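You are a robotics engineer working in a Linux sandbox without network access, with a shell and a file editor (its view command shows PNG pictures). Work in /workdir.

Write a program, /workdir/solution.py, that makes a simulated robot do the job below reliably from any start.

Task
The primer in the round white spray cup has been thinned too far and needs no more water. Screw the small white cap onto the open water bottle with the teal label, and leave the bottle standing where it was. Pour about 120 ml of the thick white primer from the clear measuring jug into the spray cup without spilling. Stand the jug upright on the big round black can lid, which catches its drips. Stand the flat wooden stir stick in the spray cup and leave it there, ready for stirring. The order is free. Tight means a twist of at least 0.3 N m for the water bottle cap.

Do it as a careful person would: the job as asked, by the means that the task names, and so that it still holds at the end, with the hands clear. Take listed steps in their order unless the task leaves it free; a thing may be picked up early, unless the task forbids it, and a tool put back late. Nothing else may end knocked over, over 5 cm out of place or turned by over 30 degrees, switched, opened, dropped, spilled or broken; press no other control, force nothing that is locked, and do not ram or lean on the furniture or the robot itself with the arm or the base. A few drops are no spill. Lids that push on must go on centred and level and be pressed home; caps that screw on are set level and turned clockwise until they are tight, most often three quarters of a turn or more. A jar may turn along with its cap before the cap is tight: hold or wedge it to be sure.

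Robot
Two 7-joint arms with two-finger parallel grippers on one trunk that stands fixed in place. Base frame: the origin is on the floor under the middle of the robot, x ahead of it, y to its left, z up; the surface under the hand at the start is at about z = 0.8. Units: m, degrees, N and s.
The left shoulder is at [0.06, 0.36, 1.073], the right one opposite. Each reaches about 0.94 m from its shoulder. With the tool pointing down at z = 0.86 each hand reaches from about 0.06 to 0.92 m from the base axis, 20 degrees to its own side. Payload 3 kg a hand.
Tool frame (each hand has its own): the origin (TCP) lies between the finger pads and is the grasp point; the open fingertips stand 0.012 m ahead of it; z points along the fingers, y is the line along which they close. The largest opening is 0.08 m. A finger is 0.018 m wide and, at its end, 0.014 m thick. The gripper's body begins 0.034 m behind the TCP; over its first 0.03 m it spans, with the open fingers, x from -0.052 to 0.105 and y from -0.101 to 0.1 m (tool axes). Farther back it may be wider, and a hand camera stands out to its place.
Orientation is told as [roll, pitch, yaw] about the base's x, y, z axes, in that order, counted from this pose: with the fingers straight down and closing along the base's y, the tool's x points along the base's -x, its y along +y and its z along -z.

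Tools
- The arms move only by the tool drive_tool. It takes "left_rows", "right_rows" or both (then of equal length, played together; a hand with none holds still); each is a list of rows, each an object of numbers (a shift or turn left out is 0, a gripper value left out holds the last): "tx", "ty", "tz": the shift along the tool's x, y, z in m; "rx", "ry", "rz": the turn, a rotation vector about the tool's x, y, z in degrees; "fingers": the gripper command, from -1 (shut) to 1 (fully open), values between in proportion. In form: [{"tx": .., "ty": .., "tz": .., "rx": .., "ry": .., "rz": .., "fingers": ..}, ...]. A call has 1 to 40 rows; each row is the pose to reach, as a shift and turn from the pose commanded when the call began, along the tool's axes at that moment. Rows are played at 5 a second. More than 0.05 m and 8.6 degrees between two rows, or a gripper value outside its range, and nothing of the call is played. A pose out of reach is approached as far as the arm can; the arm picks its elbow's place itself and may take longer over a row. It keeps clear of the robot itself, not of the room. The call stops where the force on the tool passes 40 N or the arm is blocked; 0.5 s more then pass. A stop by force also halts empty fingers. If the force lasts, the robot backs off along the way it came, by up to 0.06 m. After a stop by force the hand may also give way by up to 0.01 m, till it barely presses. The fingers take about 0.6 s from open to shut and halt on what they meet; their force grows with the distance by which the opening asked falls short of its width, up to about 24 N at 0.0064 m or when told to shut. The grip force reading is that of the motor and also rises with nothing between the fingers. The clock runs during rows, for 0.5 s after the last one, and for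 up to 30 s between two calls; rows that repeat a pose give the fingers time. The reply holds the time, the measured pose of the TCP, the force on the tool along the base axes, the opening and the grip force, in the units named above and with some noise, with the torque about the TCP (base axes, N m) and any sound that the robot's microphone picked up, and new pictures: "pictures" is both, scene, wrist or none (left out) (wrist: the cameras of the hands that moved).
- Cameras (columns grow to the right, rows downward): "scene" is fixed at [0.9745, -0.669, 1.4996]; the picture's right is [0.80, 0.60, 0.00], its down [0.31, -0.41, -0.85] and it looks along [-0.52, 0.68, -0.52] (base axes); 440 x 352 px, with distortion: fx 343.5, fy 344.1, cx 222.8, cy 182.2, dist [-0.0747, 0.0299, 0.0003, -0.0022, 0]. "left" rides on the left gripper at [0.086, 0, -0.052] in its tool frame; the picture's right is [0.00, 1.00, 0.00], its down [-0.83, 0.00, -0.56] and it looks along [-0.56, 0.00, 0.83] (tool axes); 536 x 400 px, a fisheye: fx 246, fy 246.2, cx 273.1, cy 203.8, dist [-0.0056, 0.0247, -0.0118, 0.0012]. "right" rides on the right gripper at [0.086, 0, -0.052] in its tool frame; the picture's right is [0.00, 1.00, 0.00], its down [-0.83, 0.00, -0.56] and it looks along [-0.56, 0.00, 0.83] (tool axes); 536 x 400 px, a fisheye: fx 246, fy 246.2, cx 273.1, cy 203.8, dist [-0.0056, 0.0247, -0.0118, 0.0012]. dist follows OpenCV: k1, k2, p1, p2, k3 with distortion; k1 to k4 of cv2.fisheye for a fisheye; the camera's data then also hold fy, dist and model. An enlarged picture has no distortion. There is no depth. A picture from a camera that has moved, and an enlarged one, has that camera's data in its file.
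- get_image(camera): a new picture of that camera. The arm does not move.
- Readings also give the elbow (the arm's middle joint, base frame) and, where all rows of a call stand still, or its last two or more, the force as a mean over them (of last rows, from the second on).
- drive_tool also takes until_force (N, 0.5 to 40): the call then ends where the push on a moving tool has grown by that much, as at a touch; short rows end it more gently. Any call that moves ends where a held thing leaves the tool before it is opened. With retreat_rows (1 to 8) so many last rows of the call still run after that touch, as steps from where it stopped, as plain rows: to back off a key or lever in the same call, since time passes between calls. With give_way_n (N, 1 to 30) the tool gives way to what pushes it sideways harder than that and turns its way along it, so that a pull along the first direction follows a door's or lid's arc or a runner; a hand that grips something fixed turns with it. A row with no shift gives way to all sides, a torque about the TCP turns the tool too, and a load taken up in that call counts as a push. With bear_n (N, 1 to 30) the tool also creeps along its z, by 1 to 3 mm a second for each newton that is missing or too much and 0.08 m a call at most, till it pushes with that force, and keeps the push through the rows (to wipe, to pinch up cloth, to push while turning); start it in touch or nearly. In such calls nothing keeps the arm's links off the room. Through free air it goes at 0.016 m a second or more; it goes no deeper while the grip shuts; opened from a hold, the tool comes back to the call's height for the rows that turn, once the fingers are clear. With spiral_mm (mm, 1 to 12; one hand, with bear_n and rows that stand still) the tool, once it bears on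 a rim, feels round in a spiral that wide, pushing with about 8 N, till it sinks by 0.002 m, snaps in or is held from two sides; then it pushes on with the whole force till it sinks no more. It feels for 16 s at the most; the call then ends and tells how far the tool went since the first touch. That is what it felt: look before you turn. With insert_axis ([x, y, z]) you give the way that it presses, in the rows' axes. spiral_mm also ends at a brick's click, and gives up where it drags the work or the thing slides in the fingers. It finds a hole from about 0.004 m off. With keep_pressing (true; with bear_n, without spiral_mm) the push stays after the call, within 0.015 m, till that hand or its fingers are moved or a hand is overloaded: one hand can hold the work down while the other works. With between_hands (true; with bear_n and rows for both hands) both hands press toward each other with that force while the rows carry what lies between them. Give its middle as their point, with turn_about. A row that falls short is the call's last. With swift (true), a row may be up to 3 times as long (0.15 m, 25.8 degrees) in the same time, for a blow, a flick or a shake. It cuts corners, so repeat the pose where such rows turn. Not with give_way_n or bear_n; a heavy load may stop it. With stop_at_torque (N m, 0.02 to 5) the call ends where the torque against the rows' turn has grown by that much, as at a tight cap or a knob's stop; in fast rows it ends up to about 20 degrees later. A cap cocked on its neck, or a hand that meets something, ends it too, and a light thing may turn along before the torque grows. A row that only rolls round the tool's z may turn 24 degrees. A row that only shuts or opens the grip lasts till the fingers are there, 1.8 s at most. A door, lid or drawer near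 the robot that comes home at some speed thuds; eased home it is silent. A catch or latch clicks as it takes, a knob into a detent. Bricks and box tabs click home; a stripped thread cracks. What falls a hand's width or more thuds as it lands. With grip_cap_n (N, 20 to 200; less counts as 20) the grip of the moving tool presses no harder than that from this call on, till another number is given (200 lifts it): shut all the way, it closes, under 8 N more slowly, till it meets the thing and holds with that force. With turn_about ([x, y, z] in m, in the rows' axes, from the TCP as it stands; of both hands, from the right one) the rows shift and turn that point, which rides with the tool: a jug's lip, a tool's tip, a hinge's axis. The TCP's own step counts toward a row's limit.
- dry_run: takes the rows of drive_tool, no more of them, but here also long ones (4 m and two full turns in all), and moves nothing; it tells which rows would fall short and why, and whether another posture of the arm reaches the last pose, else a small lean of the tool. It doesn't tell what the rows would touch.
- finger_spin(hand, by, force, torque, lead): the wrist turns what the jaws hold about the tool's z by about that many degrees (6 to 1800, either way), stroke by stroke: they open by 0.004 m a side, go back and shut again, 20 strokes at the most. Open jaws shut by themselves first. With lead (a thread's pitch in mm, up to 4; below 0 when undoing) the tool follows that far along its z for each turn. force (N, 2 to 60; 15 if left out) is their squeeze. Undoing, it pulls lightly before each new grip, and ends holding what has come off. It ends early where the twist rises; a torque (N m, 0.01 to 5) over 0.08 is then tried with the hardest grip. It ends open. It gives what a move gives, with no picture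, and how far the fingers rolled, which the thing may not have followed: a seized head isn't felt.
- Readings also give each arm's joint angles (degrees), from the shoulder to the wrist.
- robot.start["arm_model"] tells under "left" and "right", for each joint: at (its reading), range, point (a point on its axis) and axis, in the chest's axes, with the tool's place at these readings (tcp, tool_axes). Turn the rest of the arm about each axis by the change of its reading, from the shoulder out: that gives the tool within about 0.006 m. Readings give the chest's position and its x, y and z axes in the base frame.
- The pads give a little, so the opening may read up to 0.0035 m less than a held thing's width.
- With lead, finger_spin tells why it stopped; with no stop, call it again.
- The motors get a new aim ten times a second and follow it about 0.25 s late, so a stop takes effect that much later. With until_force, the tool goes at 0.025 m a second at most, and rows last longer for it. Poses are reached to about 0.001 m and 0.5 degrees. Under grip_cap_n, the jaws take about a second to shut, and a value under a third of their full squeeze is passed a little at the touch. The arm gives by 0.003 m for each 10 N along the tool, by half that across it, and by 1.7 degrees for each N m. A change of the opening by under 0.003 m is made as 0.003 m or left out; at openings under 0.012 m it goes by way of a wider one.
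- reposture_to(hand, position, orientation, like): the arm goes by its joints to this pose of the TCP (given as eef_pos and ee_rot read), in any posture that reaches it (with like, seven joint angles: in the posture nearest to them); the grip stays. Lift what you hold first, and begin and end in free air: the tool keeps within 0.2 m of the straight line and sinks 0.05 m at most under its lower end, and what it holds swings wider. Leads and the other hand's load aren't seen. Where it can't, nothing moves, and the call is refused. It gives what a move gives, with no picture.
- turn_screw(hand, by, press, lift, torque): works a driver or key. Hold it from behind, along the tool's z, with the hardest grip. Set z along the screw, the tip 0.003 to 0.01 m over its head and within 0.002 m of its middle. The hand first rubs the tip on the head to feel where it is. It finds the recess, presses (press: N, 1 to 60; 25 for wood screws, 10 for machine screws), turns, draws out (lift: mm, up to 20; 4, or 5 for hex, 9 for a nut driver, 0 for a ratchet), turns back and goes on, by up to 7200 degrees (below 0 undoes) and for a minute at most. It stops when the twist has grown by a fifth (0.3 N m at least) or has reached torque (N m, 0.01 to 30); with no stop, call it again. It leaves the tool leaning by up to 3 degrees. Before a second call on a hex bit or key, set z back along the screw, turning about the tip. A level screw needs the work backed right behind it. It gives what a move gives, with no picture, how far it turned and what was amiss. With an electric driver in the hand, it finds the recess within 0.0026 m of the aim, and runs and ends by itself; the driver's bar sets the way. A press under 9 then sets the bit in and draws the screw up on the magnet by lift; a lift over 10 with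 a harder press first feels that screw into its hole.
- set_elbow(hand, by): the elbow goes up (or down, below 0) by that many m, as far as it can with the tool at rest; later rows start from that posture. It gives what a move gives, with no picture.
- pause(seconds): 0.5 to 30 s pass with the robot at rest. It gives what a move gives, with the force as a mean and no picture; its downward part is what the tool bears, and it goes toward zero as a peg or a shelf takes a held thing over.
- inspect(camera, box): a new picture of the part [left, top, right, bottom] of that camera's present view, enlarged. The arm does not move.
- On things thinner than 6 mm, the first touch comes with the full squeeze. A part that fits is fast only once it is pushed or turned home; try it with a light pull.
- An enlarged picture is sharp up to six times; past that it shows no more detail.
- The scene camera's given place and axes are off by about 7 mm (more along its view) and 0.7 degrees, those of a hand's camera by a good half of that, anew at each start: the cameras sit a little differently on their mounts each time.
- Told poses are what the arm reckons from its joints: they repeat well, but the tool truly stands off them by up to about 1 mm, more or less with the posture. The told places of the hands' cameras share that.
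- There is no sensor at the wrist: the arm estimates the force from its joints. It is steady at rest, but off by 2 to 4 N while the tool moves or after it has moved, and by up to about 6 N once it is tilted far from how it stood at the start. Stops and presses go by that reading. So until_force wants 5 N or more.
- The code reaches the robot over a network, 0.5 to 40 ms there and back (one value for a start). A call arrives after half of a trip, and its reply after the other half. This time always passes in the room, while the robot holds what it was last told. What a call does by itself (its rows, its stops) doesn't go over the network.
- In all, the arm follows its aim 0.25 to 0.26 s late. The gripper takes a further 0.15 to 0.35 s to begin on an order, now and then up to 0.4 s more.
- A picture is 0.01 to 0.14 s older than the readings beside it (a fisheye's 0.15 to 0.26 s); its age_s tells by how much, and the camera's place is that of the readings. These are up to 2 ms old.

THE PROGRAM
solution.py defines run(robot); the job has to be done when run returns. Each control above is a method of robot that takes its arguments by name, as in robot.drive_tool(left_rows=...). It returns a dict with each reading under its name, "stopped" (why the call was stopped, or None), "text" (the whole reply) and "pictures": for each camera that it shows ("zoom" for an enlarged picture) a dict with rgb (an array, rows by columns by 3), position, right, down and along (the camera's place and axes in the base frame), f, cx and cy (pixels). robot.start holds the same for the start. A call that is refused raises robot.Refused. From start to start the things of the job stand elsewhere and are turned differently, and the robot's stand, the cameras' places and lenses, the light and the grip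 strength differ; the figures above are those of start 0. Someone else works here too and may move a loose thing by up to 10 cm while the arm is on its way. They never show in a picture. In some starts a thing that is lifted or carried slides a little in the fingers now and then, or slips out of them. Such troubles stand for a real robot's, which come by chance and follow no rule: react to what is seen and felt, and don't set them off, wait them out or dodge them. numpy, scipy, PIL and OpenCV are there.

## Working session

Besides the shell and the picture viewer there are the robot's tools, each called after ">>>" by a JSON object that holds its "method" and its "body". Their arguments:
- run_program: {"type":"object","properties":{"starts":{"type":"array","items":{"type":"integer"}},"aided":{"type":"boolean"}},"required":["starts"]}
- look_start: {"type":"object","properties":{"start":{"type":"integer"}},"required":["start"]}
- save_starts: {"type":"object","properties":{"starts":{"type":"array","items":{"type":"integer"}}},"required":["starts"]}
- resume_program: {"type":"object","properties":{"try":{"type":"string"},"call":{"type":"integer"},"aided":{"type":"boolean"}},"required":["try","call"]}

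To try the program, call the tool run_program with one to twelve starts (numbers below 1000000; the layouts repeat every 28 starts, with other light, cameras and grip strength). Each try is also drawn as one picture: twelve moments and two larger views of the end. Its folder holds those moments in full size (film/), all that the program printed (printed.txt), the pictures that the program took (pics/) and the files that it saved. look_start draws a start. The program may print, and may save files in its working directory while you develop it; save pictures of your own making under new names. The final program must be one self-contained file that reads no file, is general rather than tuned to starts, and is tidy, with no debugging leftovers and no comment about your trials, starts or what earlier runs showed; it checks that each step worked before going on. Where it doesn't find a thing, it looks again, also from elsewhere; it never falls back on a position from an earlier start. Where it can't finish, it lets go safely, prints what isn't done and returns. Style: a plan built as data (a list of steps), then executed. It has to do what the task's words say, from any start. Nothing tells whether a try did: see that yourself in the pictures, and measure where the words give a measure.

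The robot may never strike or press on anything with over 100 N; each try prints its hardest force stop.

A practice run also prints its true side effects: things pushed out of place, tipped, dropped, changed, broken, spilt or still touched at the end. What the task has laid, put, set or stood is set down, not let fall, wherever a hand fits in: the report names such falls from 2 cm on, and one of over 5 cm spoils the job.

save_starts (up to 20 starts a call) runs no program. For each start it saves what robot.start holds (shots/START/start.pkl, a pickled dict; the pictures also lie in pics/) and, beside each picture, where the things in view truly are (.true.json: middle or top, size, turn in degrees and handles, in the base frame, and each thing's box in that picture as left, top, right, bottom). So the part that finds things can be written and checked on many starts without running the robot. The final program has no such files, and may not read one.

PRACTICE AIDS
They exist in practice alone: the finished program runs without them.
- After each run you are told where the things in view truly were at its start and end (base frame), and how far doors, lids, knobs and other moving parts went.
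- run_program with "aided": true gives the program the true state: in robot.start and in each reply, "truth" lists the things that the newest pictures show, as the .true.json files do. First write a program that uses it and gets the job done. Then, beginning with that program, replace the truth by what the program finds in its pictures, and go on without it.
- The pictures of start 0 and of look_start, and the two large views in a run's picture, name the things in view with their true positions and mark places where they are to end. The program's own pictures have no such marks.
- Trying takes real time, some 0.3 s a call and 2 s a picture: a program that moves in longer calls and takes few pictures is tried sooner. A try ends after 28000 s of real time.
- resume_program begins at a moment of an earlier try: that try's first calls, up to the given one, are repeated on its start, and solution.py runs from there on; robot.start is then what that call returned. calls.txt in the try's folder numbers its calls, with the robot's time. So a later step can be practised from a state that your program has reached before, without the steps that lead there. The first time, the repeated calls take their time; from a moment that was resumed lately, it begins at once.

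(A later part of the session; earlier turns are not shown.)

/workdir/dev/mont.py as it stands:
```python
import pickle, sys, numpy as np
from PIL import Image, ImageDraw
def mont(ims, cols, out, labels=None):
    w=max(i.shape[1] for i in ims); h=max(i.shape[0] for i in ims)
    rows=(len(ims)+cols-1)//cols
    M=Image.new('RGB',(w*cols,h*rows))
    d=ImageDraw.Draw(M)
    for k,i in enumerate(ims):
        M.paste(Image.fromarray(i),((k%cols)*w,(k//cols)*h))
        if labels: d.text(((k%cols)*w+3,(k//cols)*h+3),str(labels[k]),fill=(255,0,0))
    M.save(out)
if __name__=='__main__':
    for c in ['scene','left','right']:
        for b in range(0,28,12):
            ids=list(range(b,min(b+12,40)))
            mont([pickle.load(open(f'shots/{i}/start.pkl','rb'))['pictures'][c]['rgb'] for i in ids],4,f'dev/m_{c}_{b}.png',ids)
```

View /workdir/dev/v.png

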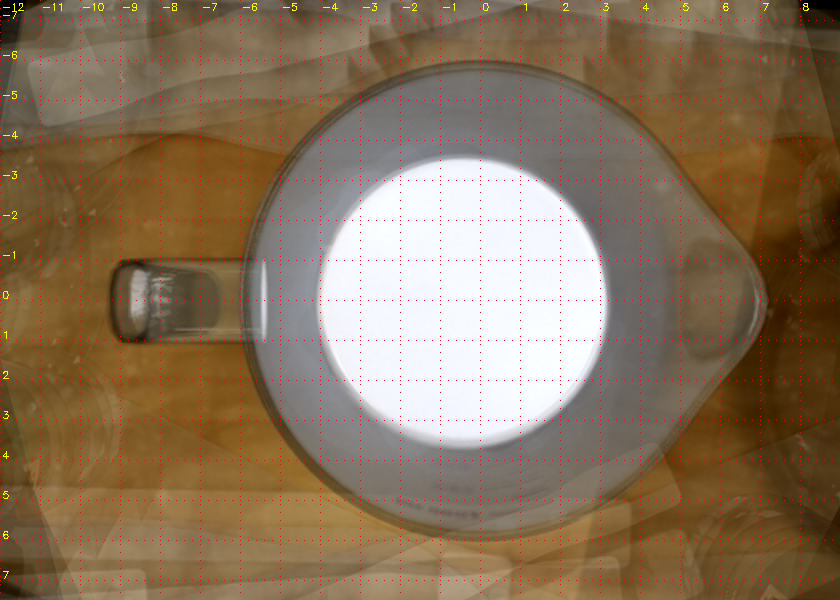

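```bash
cd /workdir; ls -la . dev parts runs | head -150
```

```text
.:
total 44
drwxr-xr-x  8 agent agent 4096 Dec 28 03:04 .
drwxr-xr-x 22 root  root  4096 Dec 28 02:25 ..
drwxr-xr-x  2 agent agent 4096 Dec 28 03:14 dev
drwxr-xr-x  2 agent agent 4096 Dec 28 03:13 parts
drwxr-xr-x  2 agent agent 4096 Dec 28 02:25 pics
drwxr-xr-x 20 agent agent 4096 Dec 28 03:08 runs
drwxr-xr-x 42 agent agent 4096 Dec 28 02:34 shots
-rw-r--r--  1 agent agent 5901 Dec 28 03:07 solution.py
drwxr-xr-x  3 agent agent 4096 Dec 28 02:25 start0

dev:
total 32956
drwxr-xr-x 2 agent agent    4096 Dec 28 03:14 .
drwxr-xr-x 8 agent agent    4096 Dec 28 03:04 ..
-rw-r--r-- 1 agent agent    1167 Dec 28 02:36 e1.py
-rw-r--r-- 1 agent agent    1886 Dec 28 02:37 e2.py
-rw-r--r-- 1 agent agent    1072 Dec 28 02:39 e3.py
-rw-r--r-- 1 agent agent    1648 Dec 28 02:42 e4.py
-rw-r--r-- 1 agent agent    2858 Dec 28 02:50 e5.py
-rw-r--r-- 1 agent agent    2682 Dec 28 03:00 e6.py
-rw-r--r-- 1 agent agent    1931 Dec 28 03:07 e7.py
-rw-r--r-- 1 agent agent    3970 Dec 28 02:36 lib0.py
-rw-r--r-- 1 agent agent    1380 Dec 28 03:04 load.py
-rw-r--r-- 1 agent agent 3998527 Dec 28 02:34 m_left_0.png
-rw-r--r-- 1 agent agent 4012496 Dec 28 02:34 m_left_12.png
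-rw-r--r-- 1 agent agent 3974469 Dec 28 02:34 m_left_24.png
-rw-r--r-- 1 agent agent 3944397 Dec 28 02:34 m_right_0.png
-rw-r--r-- 1 agent agent 3852985 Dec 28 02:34 m_right_12.png
-rw-r--r-- 1 agent agent 3857894 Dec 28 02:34 m_right_24.png
-rw-r--r-- 1 agent agent 2964224 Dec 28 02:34 m_scene_0.png
-rw-r--r-- 1 agent agent 3041005 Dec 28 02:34 m_scene_12.png
-rw-r--r-- 1 agent agent 2941055 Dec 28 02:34 m_scene_24.png
-rwxr-xr-x 1 agent agent      65 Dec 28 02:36 mk.sh
-rw-r--r-- 1 agent agent     731 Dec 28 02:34 mont.py
-rw-r--r-- 1 agent agent     554 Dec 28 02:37 mp.py
-rw-r--r-- 1 agent agent    1442 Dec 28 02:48 reach.py
-rw-r--r-- 1 agent agent     564 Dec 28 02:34 summ.py
-rw-r--r-- 1 agent agent     627 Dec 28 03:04 t_cal.py
-rw-r--r-- 1 agent agent     958 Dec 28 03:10 t_hand.py
-rw-r--r-- 1 agent agent    1373 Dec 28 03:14 t_jug.py
-rw-r--r-- 1 agent agent    1579 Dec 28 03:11 t_prof.py
-rw-r--r-- 1 agent agent     366 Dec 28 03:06 t_show.py
-rw-r--r-- 1 agent agent     770 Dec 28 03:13 t_spot.py
-rw-r--r-- 1 agent agent  441058 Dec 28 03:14 v.png
-rw-r--r-- 1 agent agent  607288 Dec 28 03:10 v2.png

parts:
total 28
drwxr-xr-x 2 agent agent 4096 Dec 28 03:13 .
drwxr-xr-x 8 agent agent 4096 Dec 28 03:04 ..
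-rw-r--r-- 1 agent agent 2694 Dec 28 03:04 10_geometry.py
-rw-r--r-- 1 agent agent 6173 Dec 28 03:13 20_view.py
-rw-r--r-- 1 agent agent 6200 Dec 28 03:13 30_find.py

runs:
total 80
drwxr-xr-x 20 agent agent 4096 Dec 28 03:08 .
drwxr-xr-x  8 agent agent 4096 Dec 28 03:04 ..
drwxr-xr-x  4 agent agent 4096 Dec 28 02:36 003_start0
drwxr-xr-x  4 agent agent 4096 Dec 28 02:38 004_start1
drwxr-xr-x  4 agent agent 4096 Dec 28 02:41 005_start0
drwxr-xr-x  4 agent agent 4096 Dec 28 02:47 006_start0
drwxr-xr-x  4 agent agent 4096 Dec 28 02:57 007_start5
drwxr-xr-x  4 agent agent 4096 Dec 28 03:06 008_start0
drwxr-xr-x  4 agent agent 4096 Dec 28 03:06 008_start1
drwxr-xr-x  4 agent agent 4096 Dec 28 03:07 008_start10
drwxr-xr-x  4 agent agent 4096 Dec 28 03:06 008_start11
drwxr-xr-x  4 agent agent 4096 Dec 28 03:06 008_start2
drwxr-xr-x  4 agent agent 4096 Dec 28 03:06 008_start3
drwxr-xr-x  4 agent agent 4096 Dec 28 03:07 008_start4
drwxr-xr-x  4 agent agent 4096 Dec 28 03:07 008_start5
drwxr-xr-x  4 agent agent 4096 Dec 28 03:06 008_start6
drwxr-xr-x  4 agent agent 4096 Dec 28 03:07 008_start7
drwxr-xr-x  4 agent agent 4096 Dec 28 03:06 008_start8
drwxr-xr-x  4 agent agent 4096 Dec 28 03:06 008_start9
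drwxr-xr-x  4 agent agent 4096 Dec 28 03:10 009_start4
```

```bash
cd /workdir; cat parts/10_geometry.py parts/20_view.py
```

```text
import itertools
import math
from collections import namedtuple

import cv2
import numpy as np
from scipy import ndimage, optimize
from scipy.spatial.transform import Rotation

# ----------------------------------------------------------------------------- geometry

X, Y, Z = np.eye(3)
DOWN = np.diag([-1.0, 1.0, -1.0])       # the tool's axes with the fingers straight down
BENCH = 0.80


class Trouble(Exception):
    """A step did not work out; the message says what was seen or felt."""


def unit(v):
    v = np.asarray(v, float)
    return v / np.linalg.norm(v, axis=-1, keepdims=True)


def turn(axis, degrees):
    return Rotation.from_rotvec(unit(axis) * math.radians(degrees)).as_matrix()


def heading(degrees):
    """Level unit vectors for one or many azimuths."""
    a = np.radians(degrees)
    return np.stack([np.cos(a), np.sin(a), np.zeros_like(a)], -1)


def azimuth(v):
    return math.degrees(math.atan2(v[1], v[0]))


def wrap(degrees):
    return (degrees + 180.0) % 360.0 - 180.0


def at(place, z):
    return np.array([place[0], place[1], z], float)


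def apart(a, b):
    """The level distance between two places."""
    return math.hypot(a[0] - b[0], a[1] - b[1])


class Pose:
    """A rigid frame: its origin p and its axes as the columns of R."""

    def __init__(self, p=(0, 0, 0), R=np.eye(3)):
        self.p, self.R = np.asarray(p, float), np.asarray(R, float)

    def __matmul__(self, other):
        if isinstance(other, Pose):
            return Pose(self.p + self.R @ other.p, self.R @ other.R)
        return np.asarray(other, float) @ self.R.T + self.p

    def __add__(self, shift):
        return Pose(self.p + shift, self.R)

    def inverse(self):
        return Pose(-self.R.T @ self.p, self.R.T)

    def nudged(self, step):
        """This frame after a shift (m) and a turn (rad) along its own axes."""
        return self @ Pose(step[:3], Rotation.from_rotvec(step[3:]).as_matrix())

    def turn_to(self, other):
        """The rotation vector (degrees, own axes) that leads to the other frame."""
        return Rotation.from_matrix(self.R.T @ other.R).as_rotvec(degrees=True)

    def gap(self, other):
        """Distance (m) and angle (degrees) to the other frame."""
        return np.linalg.norm(other.p - self.p), np.linalg.norm(self.turn_to(other))

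    def toward(self, other, share):
        part = Rotation.from_rotvec(self.turn_to(other) * share, degrees=True).as_matrix()
        return Pose(self.p + (other.p - self.p) * share, self.R @ part)


def tool_axes(yaw, lean=0.0):
    """Fingers down, leaning `lean` degrees toward the azimuth `yaw`, with the camera behind them."""
    return turn(Z, yaw) @ turn(Y, -lean) @ DOWN


# ----------------------------------------------------------------------------- pictures

class View:
    """A picture with its camera; `mount` corrects the told place of a hand's camera."""

    def __init__(self, picture, tool=None, opening=0.08, mount=np.zeros(6)):
        self.rgb = np.asarray(picture["rgb"], np.float32)
        axes = np.column_stack([picture[k] for k in ("right", "down", "along")])
        self.told = Pose(picture["position"], Rotation.from_matrix(axes).as_matrix())
        self.pose = self.told.nudged(mount)
        self.focal = np.array([picture["f"], picture.get("fy", picture["f"])])
        self.centre = np.array([picture["cx"], picture["cy"]])
        self.model, self.dist = picture.get("model"), picture.get("dist")
        self.tool, self.opening = tool, opening
        self.clear = self._clear_pixels()
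        self._tones = {}

    def project(self, points):
        x, y, z = np.moveaxis((np.asarray(points, float) - self.pose.p) @ self.pose.R, -1, 0)
        k = self.dist
        if self.model == "fisheye":
            r = np.hypot(x, y) + 1e-12
            t = np.minimum(np.arctan2(r, z), 1.5)
            gain = t * np.polyval([k[3], k[2], k[1], k[0], 1], t * t) / r
            a, b = x * gain, y * gain
        else:
            z = np.maximum(z, 1e-4)
            a, b = x / z, y / z
            if self.model == "radial":
                r2 = np.minimum(a * a + b * b, 1.5)
                gain = np.polyval([k[4], k[1], k[0], 1], r2)
                a, b = (a * gain + 2 * k[2] * a * b + k[3] * (r2 + 2 * a * a),
                        b * gain + 2 * k[3] * a * b + k[2] * (r2 + 2 * b * b))
        return np.stack([a, b], -1) * self.focal + self.centre

    def _clear_pixels(self):
        """1 where neither the hand's own parts nor the rim of the lens are in the way."""
        height, width = self.rgb.shape[:2]
        clear = np.zeros((height, width), np.uint8)
        clear[2:-2, 2:-2] = 1
        if self.model == "fisheye":
            v, u = np.mgrid[:height, :width]
            clear[np.hypot(u - self.centre[0], v - self.centre[1]) > 0.485 * width] = 0
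        if self.tool is None:
            return clear
        half = self.opening / 2
        boxes = [((-0.03, 0.022), (y, y + 0.02), (-0.06, -0.033)) for y in np.arange(-0.1, 0.09, 0.02)]
        for side in (-1, 1):
            boxes.append(((-0.011, 0.011), (side * (half - 0.002), side * (half + 0.016)), (-0.014, 0.014)))
            boxes.append(((-0.013, 0.013), (side * (half + 0.002), side * (half + 0.028)), (-0.034, -0.008)))
        for box in boxes:
            corners = self.project(self.tool @ np.array(list(itertools.product(*box))))
            cv2.fillConvexPoly(clear, cv2.convexHull(np.clip(corners, -9000, 9000).astype(np.int32)), 0)
        return clear

    def read(self, image, pixels):
        """Values of an image of this view's size at these pixels; 0 outside."""
        flat = np.clip(pixels, -9, 9000).reshape(-1, 2).astype(np.float32)
        padded = np.zeros((-(-len(flat) // 1024) * 1024, 2), np.float32)
        padded[:len(flat)] = flat
        values = cv2.remap(image, padded.reshape(-1, 1024, 2), None, cv2.INTER_LINEAR)
        return values.reshape(len(padded), *image.shape[2:])[:len(flat)].reshape(pixels.shape[:-1] + image.shape[2:])

    def tones(self, reach):
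        """Log colours, smoothed for comparing pixels that lie `reach` to each side of an edge."""
        if reach not in self._tones:
            self._tones[reach] = np.log(blur(self.rgb, 0.4 * reach) + 15)
        return self._tones[reach]

    def sample(self, points):
        """The colours at these points of the room, and whether the view shows them."""
        pixels = self.project(points)
        return self.read(self.rgb, pixels), self.read(self.clear, pixels) > 0


def grid(x_range, y_range, step, z=BENCH):
    x, y = np.meshgrid(np.arange(*x_range, step), np.arange(*y_range, step), indexing="ij")
    return np.stack([x, y, np.full_like(x, z)], -1)


def blur(image, sigma):
    return cv2.GaussianBlur(np.asarray(image, np.float32), (0, 0), sigma)


def woodiness(rgb):
    return (rgb[..., 0] - rgb[..., 2]) / (rgb[..., 0] + 10)


def calibrate(views):
    """The correction of one camera's mount that makes the bench's grain agree in all its views."""
    step = 0.002
    points = grid((0.2, 0.9), (-0.75, 0.75), step)
    mount = np.zeros(6)
    prior = np.diag(1 / np.array([0.005] * 3 + [0.01] * 3) ** 2)
    for sigma in (3.0, 3.0, 2.0, 2.0, 1.2, 1.2, 1.0, 1.0):
        layers = []
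        for view in views:
            view.pose = view.told.nudged(mount)
            rgb, seen = view.sample(points)
            ray = points - view.pose.p
            wood = seen & (woodiness(cv2.blur(rgb, (3, 3))) > 0.15) & (unit(ray)[..., 2] < -0.55)
            grey = np.log(rgb[..., 1] + rgb[..., 2] + 20)
            fine, broad = (blur(grey * wood, s) / (blur(wood, s) + 1e-6) for s in (sigma, 3 * sigma + 1))
            grain = fine - broad
            grain /= np.sqrt(blur(grain * grain * wood, 10) / (blur(wood, 10) + 1e-6)) + 0.005
            gx, gy = np.gradient(grain, step)
            pull = np.stack([gx, gy, -(gx * ray[..., 0] + gy * ray[..., 1]) / ray[..., 2]], -1)
            slope = -np.concatenate([pull @ view.pose.R, np.cross(ray, pull) @ view.pose.R], -1)
            layers.append((grain, slope, blur(wood, 2 + sigma) > 0.97))
        normal, push, agreement = prior.copy(), -prior @ mount, []
        for (grain_a, slope_a, ok_a), (grain_b, slope_b, ok_b) in itertools.combinations(layers, 2):
            both = ok_a & ok_b
            error, slope = (grain_a - grain_b)[both], (slope_a - slope_b)[both]
            local = blur((grain_a - grain_b) ** 2 * both, 6)[both]
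            weight = 0.05 / (0.1 + local + error ** 2)
            normal += (slope.T * weight) @ slope
            push -= slope.T @ (weight * error)
            agreement.append(error)
        mount = mount + np.linalg.solve(normal, push)
    for view in views:
        view.pose = view.told.nudged(mount)
    errors = np.abs(np.concatenate(agreement))
    return mount, len(errors) > 3000 and np.median(errors) < 0.5
```

```bash
cd /workdir; cat parts/30_find.py; cat dev/load.py; cat dev/lib0.py
```

```text
# ----------------------------------------------------------------------------- finding things

# Round things as (radius, height) along their outside, from the foot up.
PROFILES = {
    "cup": [(0.048, 0.001), (0.056, 0.008), (0.0612, 0.018), (0.0643, 0.030), (0.0655, 0.044), (0.0645, 0.058),
            (0.0614, 0.072), (0.0560, 0.086), (0.0485, 0.099), (0.0385, 0.119)],
    "bottle": [(0.027, 0.0), (0.0305, 0.008), (0.031, 0.075), (0.031, 0.125), (0.0295, 0.14), (0.0255, 0.158),
               (0.0165, 0.184), (0.015, 0.202)],
    "primer": [(0.044, 0.003), (0.049, 0.05)],
    "jug": [(0.047, 0.0), (0.06, 0.145)],
    "can": [(0.083, 0.0), (0.084, 0.188)],
    "lid": [(0.084, 0.0), (0.084, 0.007)],
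    "cap": [(0.015, 0.0), (0.015, 0.01)],
}
CUP_MOUTH, CUP_TOP = 0.0335, BENCH + 0.120
BOTTLE_TOP = BENCH + 0.199
STICK_LENGTH = 0.305
# Half the stick's width along its length, from the painted paddle's tip to the grip's end.
STICK_WIDTHS = [(0.0, 0.014), (0.205, 0.014), (0.225, 0.012), (0.245, 0.010), (0.26, 0.010), (0.28, 0.012),
                (0.305, 0.014)]
WORK_AREA = ((0.12, 1.02), (-0.62, 0.6))


def silhouette(eye, feet, profile, count):
    """The outlines, seen from `eye`, of a round thing that stands at each of `feet`."""
    r, z = np.transpose(profile)
    feet = np.asarray(feet, float)[..., None, :]
    sight = feet + z.mean() * Z - eye
    distance = np.linalg.norm(sight, axis=-1, keepdims=True)
    sight = sight / distance
    across = unit(np.cross(sight, Z) + 1e-9 * X)
    a = np.radians((np.arange(count) + 0.5) * 360 / count)[:, None]
    around = across * np.cos(a) + np.cross(sight, across) * np.sin(a)
    spread = 0.0
    for _ in range(3):
        normal = around - spread * sight
        level = np.hypot(normal[..., :1], normal[..., 1:2]) + 1e-9
        reach = level * r + normal[..., 2:] * (z - z.mean())
        spread = reach.max(-1, keepdims=True) / distance
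    best = reach.argmax(-1)[..., None]
    return feet + normal / level * r[best] * (X + Y) + z[best] * Z


def circle(centre, radius, count=72):
    return np.asarray(centre, float)[..., None, :] + radius * heading(np.arange(count) * 360 / count)


def edge_steps(view, outline, reach, parts=1, closed=True):
    """Log colours just inside and just outside an outline, and the visible length (px) of each piece."""
    pixels = view.project(outline)
    edge = np.roll(pixels, -1, -2) - pixels
    sense = np.sign((pixels[..., 0] * edge[..., 1] - pixels[..., 1] * edge[..., 0]).sum(-1))
    if not closed:
        pixels, edge = pixels[..., :-1, :], edge[..., :-1, :]
    length = np.linalg.norm(edge, axis=-1) + 1e-9
    out = np.stack([edge[..., 1], -edge[..., 0]], -1) * (sense[..., None] / length)[..., None]
    shares = (np.arange(parts) + 0.5) / parts
    middle = np.concatenate([pixels + s * edge for s in shares], -2)
    out, length = np.concatenate([out] * parts, -2), np.concatenate([length] * parts, -1)
    tones = view.tones(reach)
    seen = view.read(view.clear, middle) > 0
    return view.read(tones, middle - reach * out), view.read(tones, middle + reach * out), length * seen, length


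def teal(tone):
    return (tone[..., 1] + tone[..., 2]) / 2 - tone[..., 0]


def whiter(inside, outside):
    neutral = np.exp(-(np.ptp(inside, axis=-1) / 0.45) ** 2)
    return np.tanh((inside - outside)[..., 1:].mean(-1) / 0.25) * neutral


def darker(inside, outside):
    return np.tanh((outside - inside).mean(-1) / 0.7)


def bluer(inside, outside):
    return np.tanh((teal(inside) - teal(outside)) / 0.3)


def greener(inside, outside):
    return darker(inside, outside) * (0.5 + 0.5 * np.tanh((inside[..., 1] - inside[..., 0]) / 0.15))


CUES = {"cup": whiter, "primer": whiter, "cap": whiter, "lid": darker, "bottle": bluer, "can": greener}


def evidence(views, outline_in, cue, reach, parts=1):
    """How well (-1 to 1) an outline stands out, over the views that show it."""
    total = weight = 0.0
    for view in views:
        inside, outside, seen, length = edge_steps(view, outline_in(view), reach, parts)
        size = np.minimum(length.sum(-1) / parts / 100, 1.5) / length.sum(-1)
        total = total + (cue(inside, outside) * seen).sum(-1) * size
        weight = weight + seen.sum(-1) * size
    return total / (weight + 0.12 * len(views) ** 0.5)


def climb(score, start, steps, tolerance=0.03):
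    """The parameters near `start` at which the score peaks, and the score there."""
    start, steps = np.asarray(start, float), np.asarray(steps, float)
    simplex = np.vstack([np.zeros(len(start)), np.eye(len(start))])
    best = optimize.minimize(lambda v: -score(start + v * steps), simplex[0], method="Nelder-Mead",
                             options={"initial_simplex": simplex, "xatol": tolerance, "fatol": 1e-3})
    return start + best.x * steps, -best.fun


def peaks(scores, places, count, spacing):
    """The best few places that lie at least `spacing` apart."""
    scores, places, found = scores.ravel().copy(), places.reshape(-1, 3), []
    for _ in range(count):
        found.append(places[scores.argmax()])
        scores[np.linalg.norm(places - found[-1], axis=1) < spacing] = -np.inf
    return found


def spot(views, name, area=WORK_AREA, taken=()):
    """The foot of a round thing within an area and its evidence; `taken` lists (place, radius) to leave out."""
    profile, cue = PROFILES[name], CUES[name]
    small, parts = name == "cap", 3 if name in ("bottle", "can") else 1
    step = 0.005 if small else 0.01
    scale = max(1.0, min(v.focal[0] for v in views) / 250)

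    def score(feet, count, reach, parts):
        return evidence(views, lambda v: silhouette(v.pose.p, feet, profile, count), cue, reach * scale, parts)

    feet = grid(*area, step)
    scores = score(feet, 6 if small else 12, 2.5 if small else 3.5, 1)
    for place, radius in taken:
        scores[np.hypot(*np.moveaxis((feet - place)[..., :2], -1, 0)) < radius] = -1
    tries = [climb(lambda xy: score(at(xy, BENCH), 36, 2.0, parts), foot[:2], [step / 2] * 2, 0.1)
             for foot in peaks(scores, feet, 4, 0.03)]
    xy, strength = max(tries, key=lambda t: t[1])
    return at(xy, BENCH), strength, sorted(t[1] for t in tries)[-2]

import glob, pickle, sys, time, os
from PIL import Image, ImageDraw
for _f in sorted(glob.glob('/workdir/parts/*.py')): exec(compile(open(_f).read(),_f,'exec'))
np.set_printoptions(precision=4,suppress=True,linewidth=200)
sys.path.insert(0,'/workdir/dev')
from mont import mont
def toolpose(d): return Pose(d['pos'],Rotation.from_euler('xyz',d['rot'],degrees=True).as_matrix()@DOWN)
def mkview(d,mount=np.zeros(6)): return View(d['pic'],toolpose(d),d['width'],mount)
def dataset(run):
    data=pickle.load(open(run+'/data.pkl','rb'))
    mf=run+'/mount.pkl'
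    if not os.path.exists(mf):
        pickle.dump({h:calibrate([mkview(d) for d in data if d['hand']==h and d['tag'].startswith('survey')])[0] for h in('left','right')},open(mf,'wb'))
    m=pickle.load(open(mf,'rb'))
    V={}
    for d in data:
        v=mkview(d,m[d['hand']]); v.truth=d['truth']; V[d['tag']+(d['hand'][0] if d['tag'].startswith('survey') else '')]=v
    return V,data[-1]['truth']
def draw(v,pts=(),col=(255,0,0),img=None,sc=1):
    im=np.clip(v.rgb,0,255).astype(np.uint8).copy() if img is None else img
    if sc!=1 and img is None: im=cv2.resize(im,None,fx=sc,fy=sc,interpolation=cv2.INTER_CUBIC)
    if len(pts):
        for u in (v.project(np.asarray(pts).reshape(-1,3))+0.5)*sc-0.5:
            if np.all(np.abs(u)<5000): cv2.circle(im,(int(round(u[0])),int(round(u[1]))),0,col,-1)
    return im
import numpy as np, cv2, pickle, math
from scipy.spatial.transform import Rotation as Rot
R0=np.diag([-1.,1.,-1.])
def unit(v):
    v=np.asarray(v,float); return v/np.linalg.norm(v)
def frame(z,x):
    z=unit(z); x=np.asarray(x,float); x=unit(x-z*(x@z)); return np.column_stack([x,np.cross(z,x),z])
def rz(a): return Rot.from_euler('z',a,degrees=True).as_matrix()
def rot(ax,a): return Rot.from_rotvec(unit(ax)*np.radians(a)).as_matrix()
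def hdir(a): return np.array([math.cos(math.radians(a)),math.sin(math.radians(a)),0.])
CAMP=np.array([0.086,0,-0.052]); CAMR=np.column_stack([[0,1,0],[-0.828,0,-0.561],[-0.561,0,0.828]])
class Bot:
    def __init__(s,robot):
        s.r=robot; s.last=robot.start; s.n=0; s.truth={}; s.up(robot.start)
    def up(s,r):
        if 'left_eef_pos' in r: s.last=r
        for t in r.get('truth',[]) or []: s.truth[t['name']]=t
        return r
    def pose(s,h):
        return np.array(s.last[h+'_eef_pos']),Rot.from_euler('xyz',s.last[h+'_ee_rot'],degrees=True).as_matrix()@R0
    def rows(s,h,poses,f=None):
        p0,r0=s.pose(h); out=[]
        for p,R in poses:
            t=r0.T@(p-p0); v=Rot.from_matrix(r0.T@R).as_rotvec(degrees=True)
            d=dict(tx=t[0],ty=t[1],tz=t[2],rx=v[0],ry=v[1],rz=v[2]); d={k:float(x) for k,x in d.items()}
            if f is not None: d['fingers']=float(f)
            out.append(d)
        return out
    def move(s,h,p=None,R=None,f=None,step=0.04,dstep=7.5,hold=0,**kw):
        p0,r0=s.pose(h); p=p0 if p is None else np.asarray(p,float); R=r0 if R is None else R
        v=Rot.from_matrix(r0.T@R).as_rotvec()
        n=max(1,int(np.ceil(max(np.linalg.norm(p-p0)/step,np.degrees(np.linalg.norm(v))/dstep))))
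        ps=[(p0+(p-p0)*k/n,r0@Rot.from_rotvec(v*k/n).as_matrix()) for k in range(1,n+1)]+[(p,R)]*hold
        return s.path(h,ps,f,**kw)
    def path(s,h,ps,f=None,**kw):
        for i in range(0,len(ps),40):
            r=s.up(s.r.drive_tool(**{h+'_rows':s.rows(h,ps[i:i+40],f)},**kw))
            if r['stopped']: print('STOP',r['stopped']); break
        q,Q=s.pose(h); e=np.linalg.norm(q-ps[-1][0]); a=np.degrees(Rot.from_matrix(Q.T@ps[-1][1]).magnitude())
        if e>0.004 or a>2: print('short',h,round(e,4),round(a,1),s.last[h+'_joint angles'])
        return r
    def grip(s,h,f,n=4,**kw):
        return s.up(s.r.drive_tool(**{h+'_rows':[dict(fingers=float(f))]*n},**kw))
    def lookpose(s,cam,target,xhint):
        al=unit(np.asarray(target)-cam); dn=-np.asarray(xhint,float); dn=unit(dn-al*(dn@al)); C=np.column_stack([np.cross(dn,al),dn,al])
        R=C@CAMR.T; R=Rot.from_matrix(R).as_matrix(); return cam-R@CAMP,R
    def pic(s,c,tag=''):
        r=s.up(s.r.get_image(camera=c)); p=r['pictures'][c]; s.save(p,tag); return p
    def zoom(s,c,box,tag=''):
        r=s.up(s.r.inspect(camera=c,box=[int(b) for b in box])); p=r['pictures']['zoom']; s.save(p,tag); return p
    def save(s,p,tag):
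        s.n+=1
        pickle.dump(dict(pic=p,truth=dict(s.truth),read={k:v for k,v in s.last.items() if k not in('pictures','truth','text')}),open(f'x{s.n:03d}_{tag}.pkl','wb'))
    def st(s,h,tag=''):
        l=s.last; print(tag,'t',l['clock'],h,l[h+'_eef_pos'],l[h+'_ee_rot'],'F',l[h+'_ft_force'],'T',l[h+'_ft_torque'],'w',l[h+'_width'],'g',l[h+'_grasp_force'],'q',l[h+'_joint angles'])
def project(p,X):
    X=np.asarray(X,float); d=X-np.asarray(p['position']); x,y,z=d@np.asarray(p['right']),d@np.asarray(p['down']),d@np.asarray(p['along'])
    m=p.get('model'); k=p.get('dist'); fy=p.get('fy',p['f'])
    if m=='fisheye':
        r=np.hypot(x,y)+1e-12; t=np.arctan2(r,z); t2=t*t; g=t*(1+t2*(k[0]+t2*(k[1]+t2*(k[2]+t2*k[3]))))/r; a,b=x*g,y*g
    else:
        a,b=x/z,y/z
        if m=='radial':
            r2=a*a+b*b; g=1+r2*(k[0]+r2*(k[1]+r2*k[4])); a,b=a*g+2*k[2]*a*b+k[3]*(r2+2*a*a),b*g+k[2]*(r2+2*b*b)+2*k[3]*a*b
    return np.stack([p['cx']+p['f']*a,p['cy']+fy*b],-1)
def boxat(p,X,half):
    u=project(p,X); return [u[0]-half,u[1]-half,u[0]+half,u[1]+half]
```

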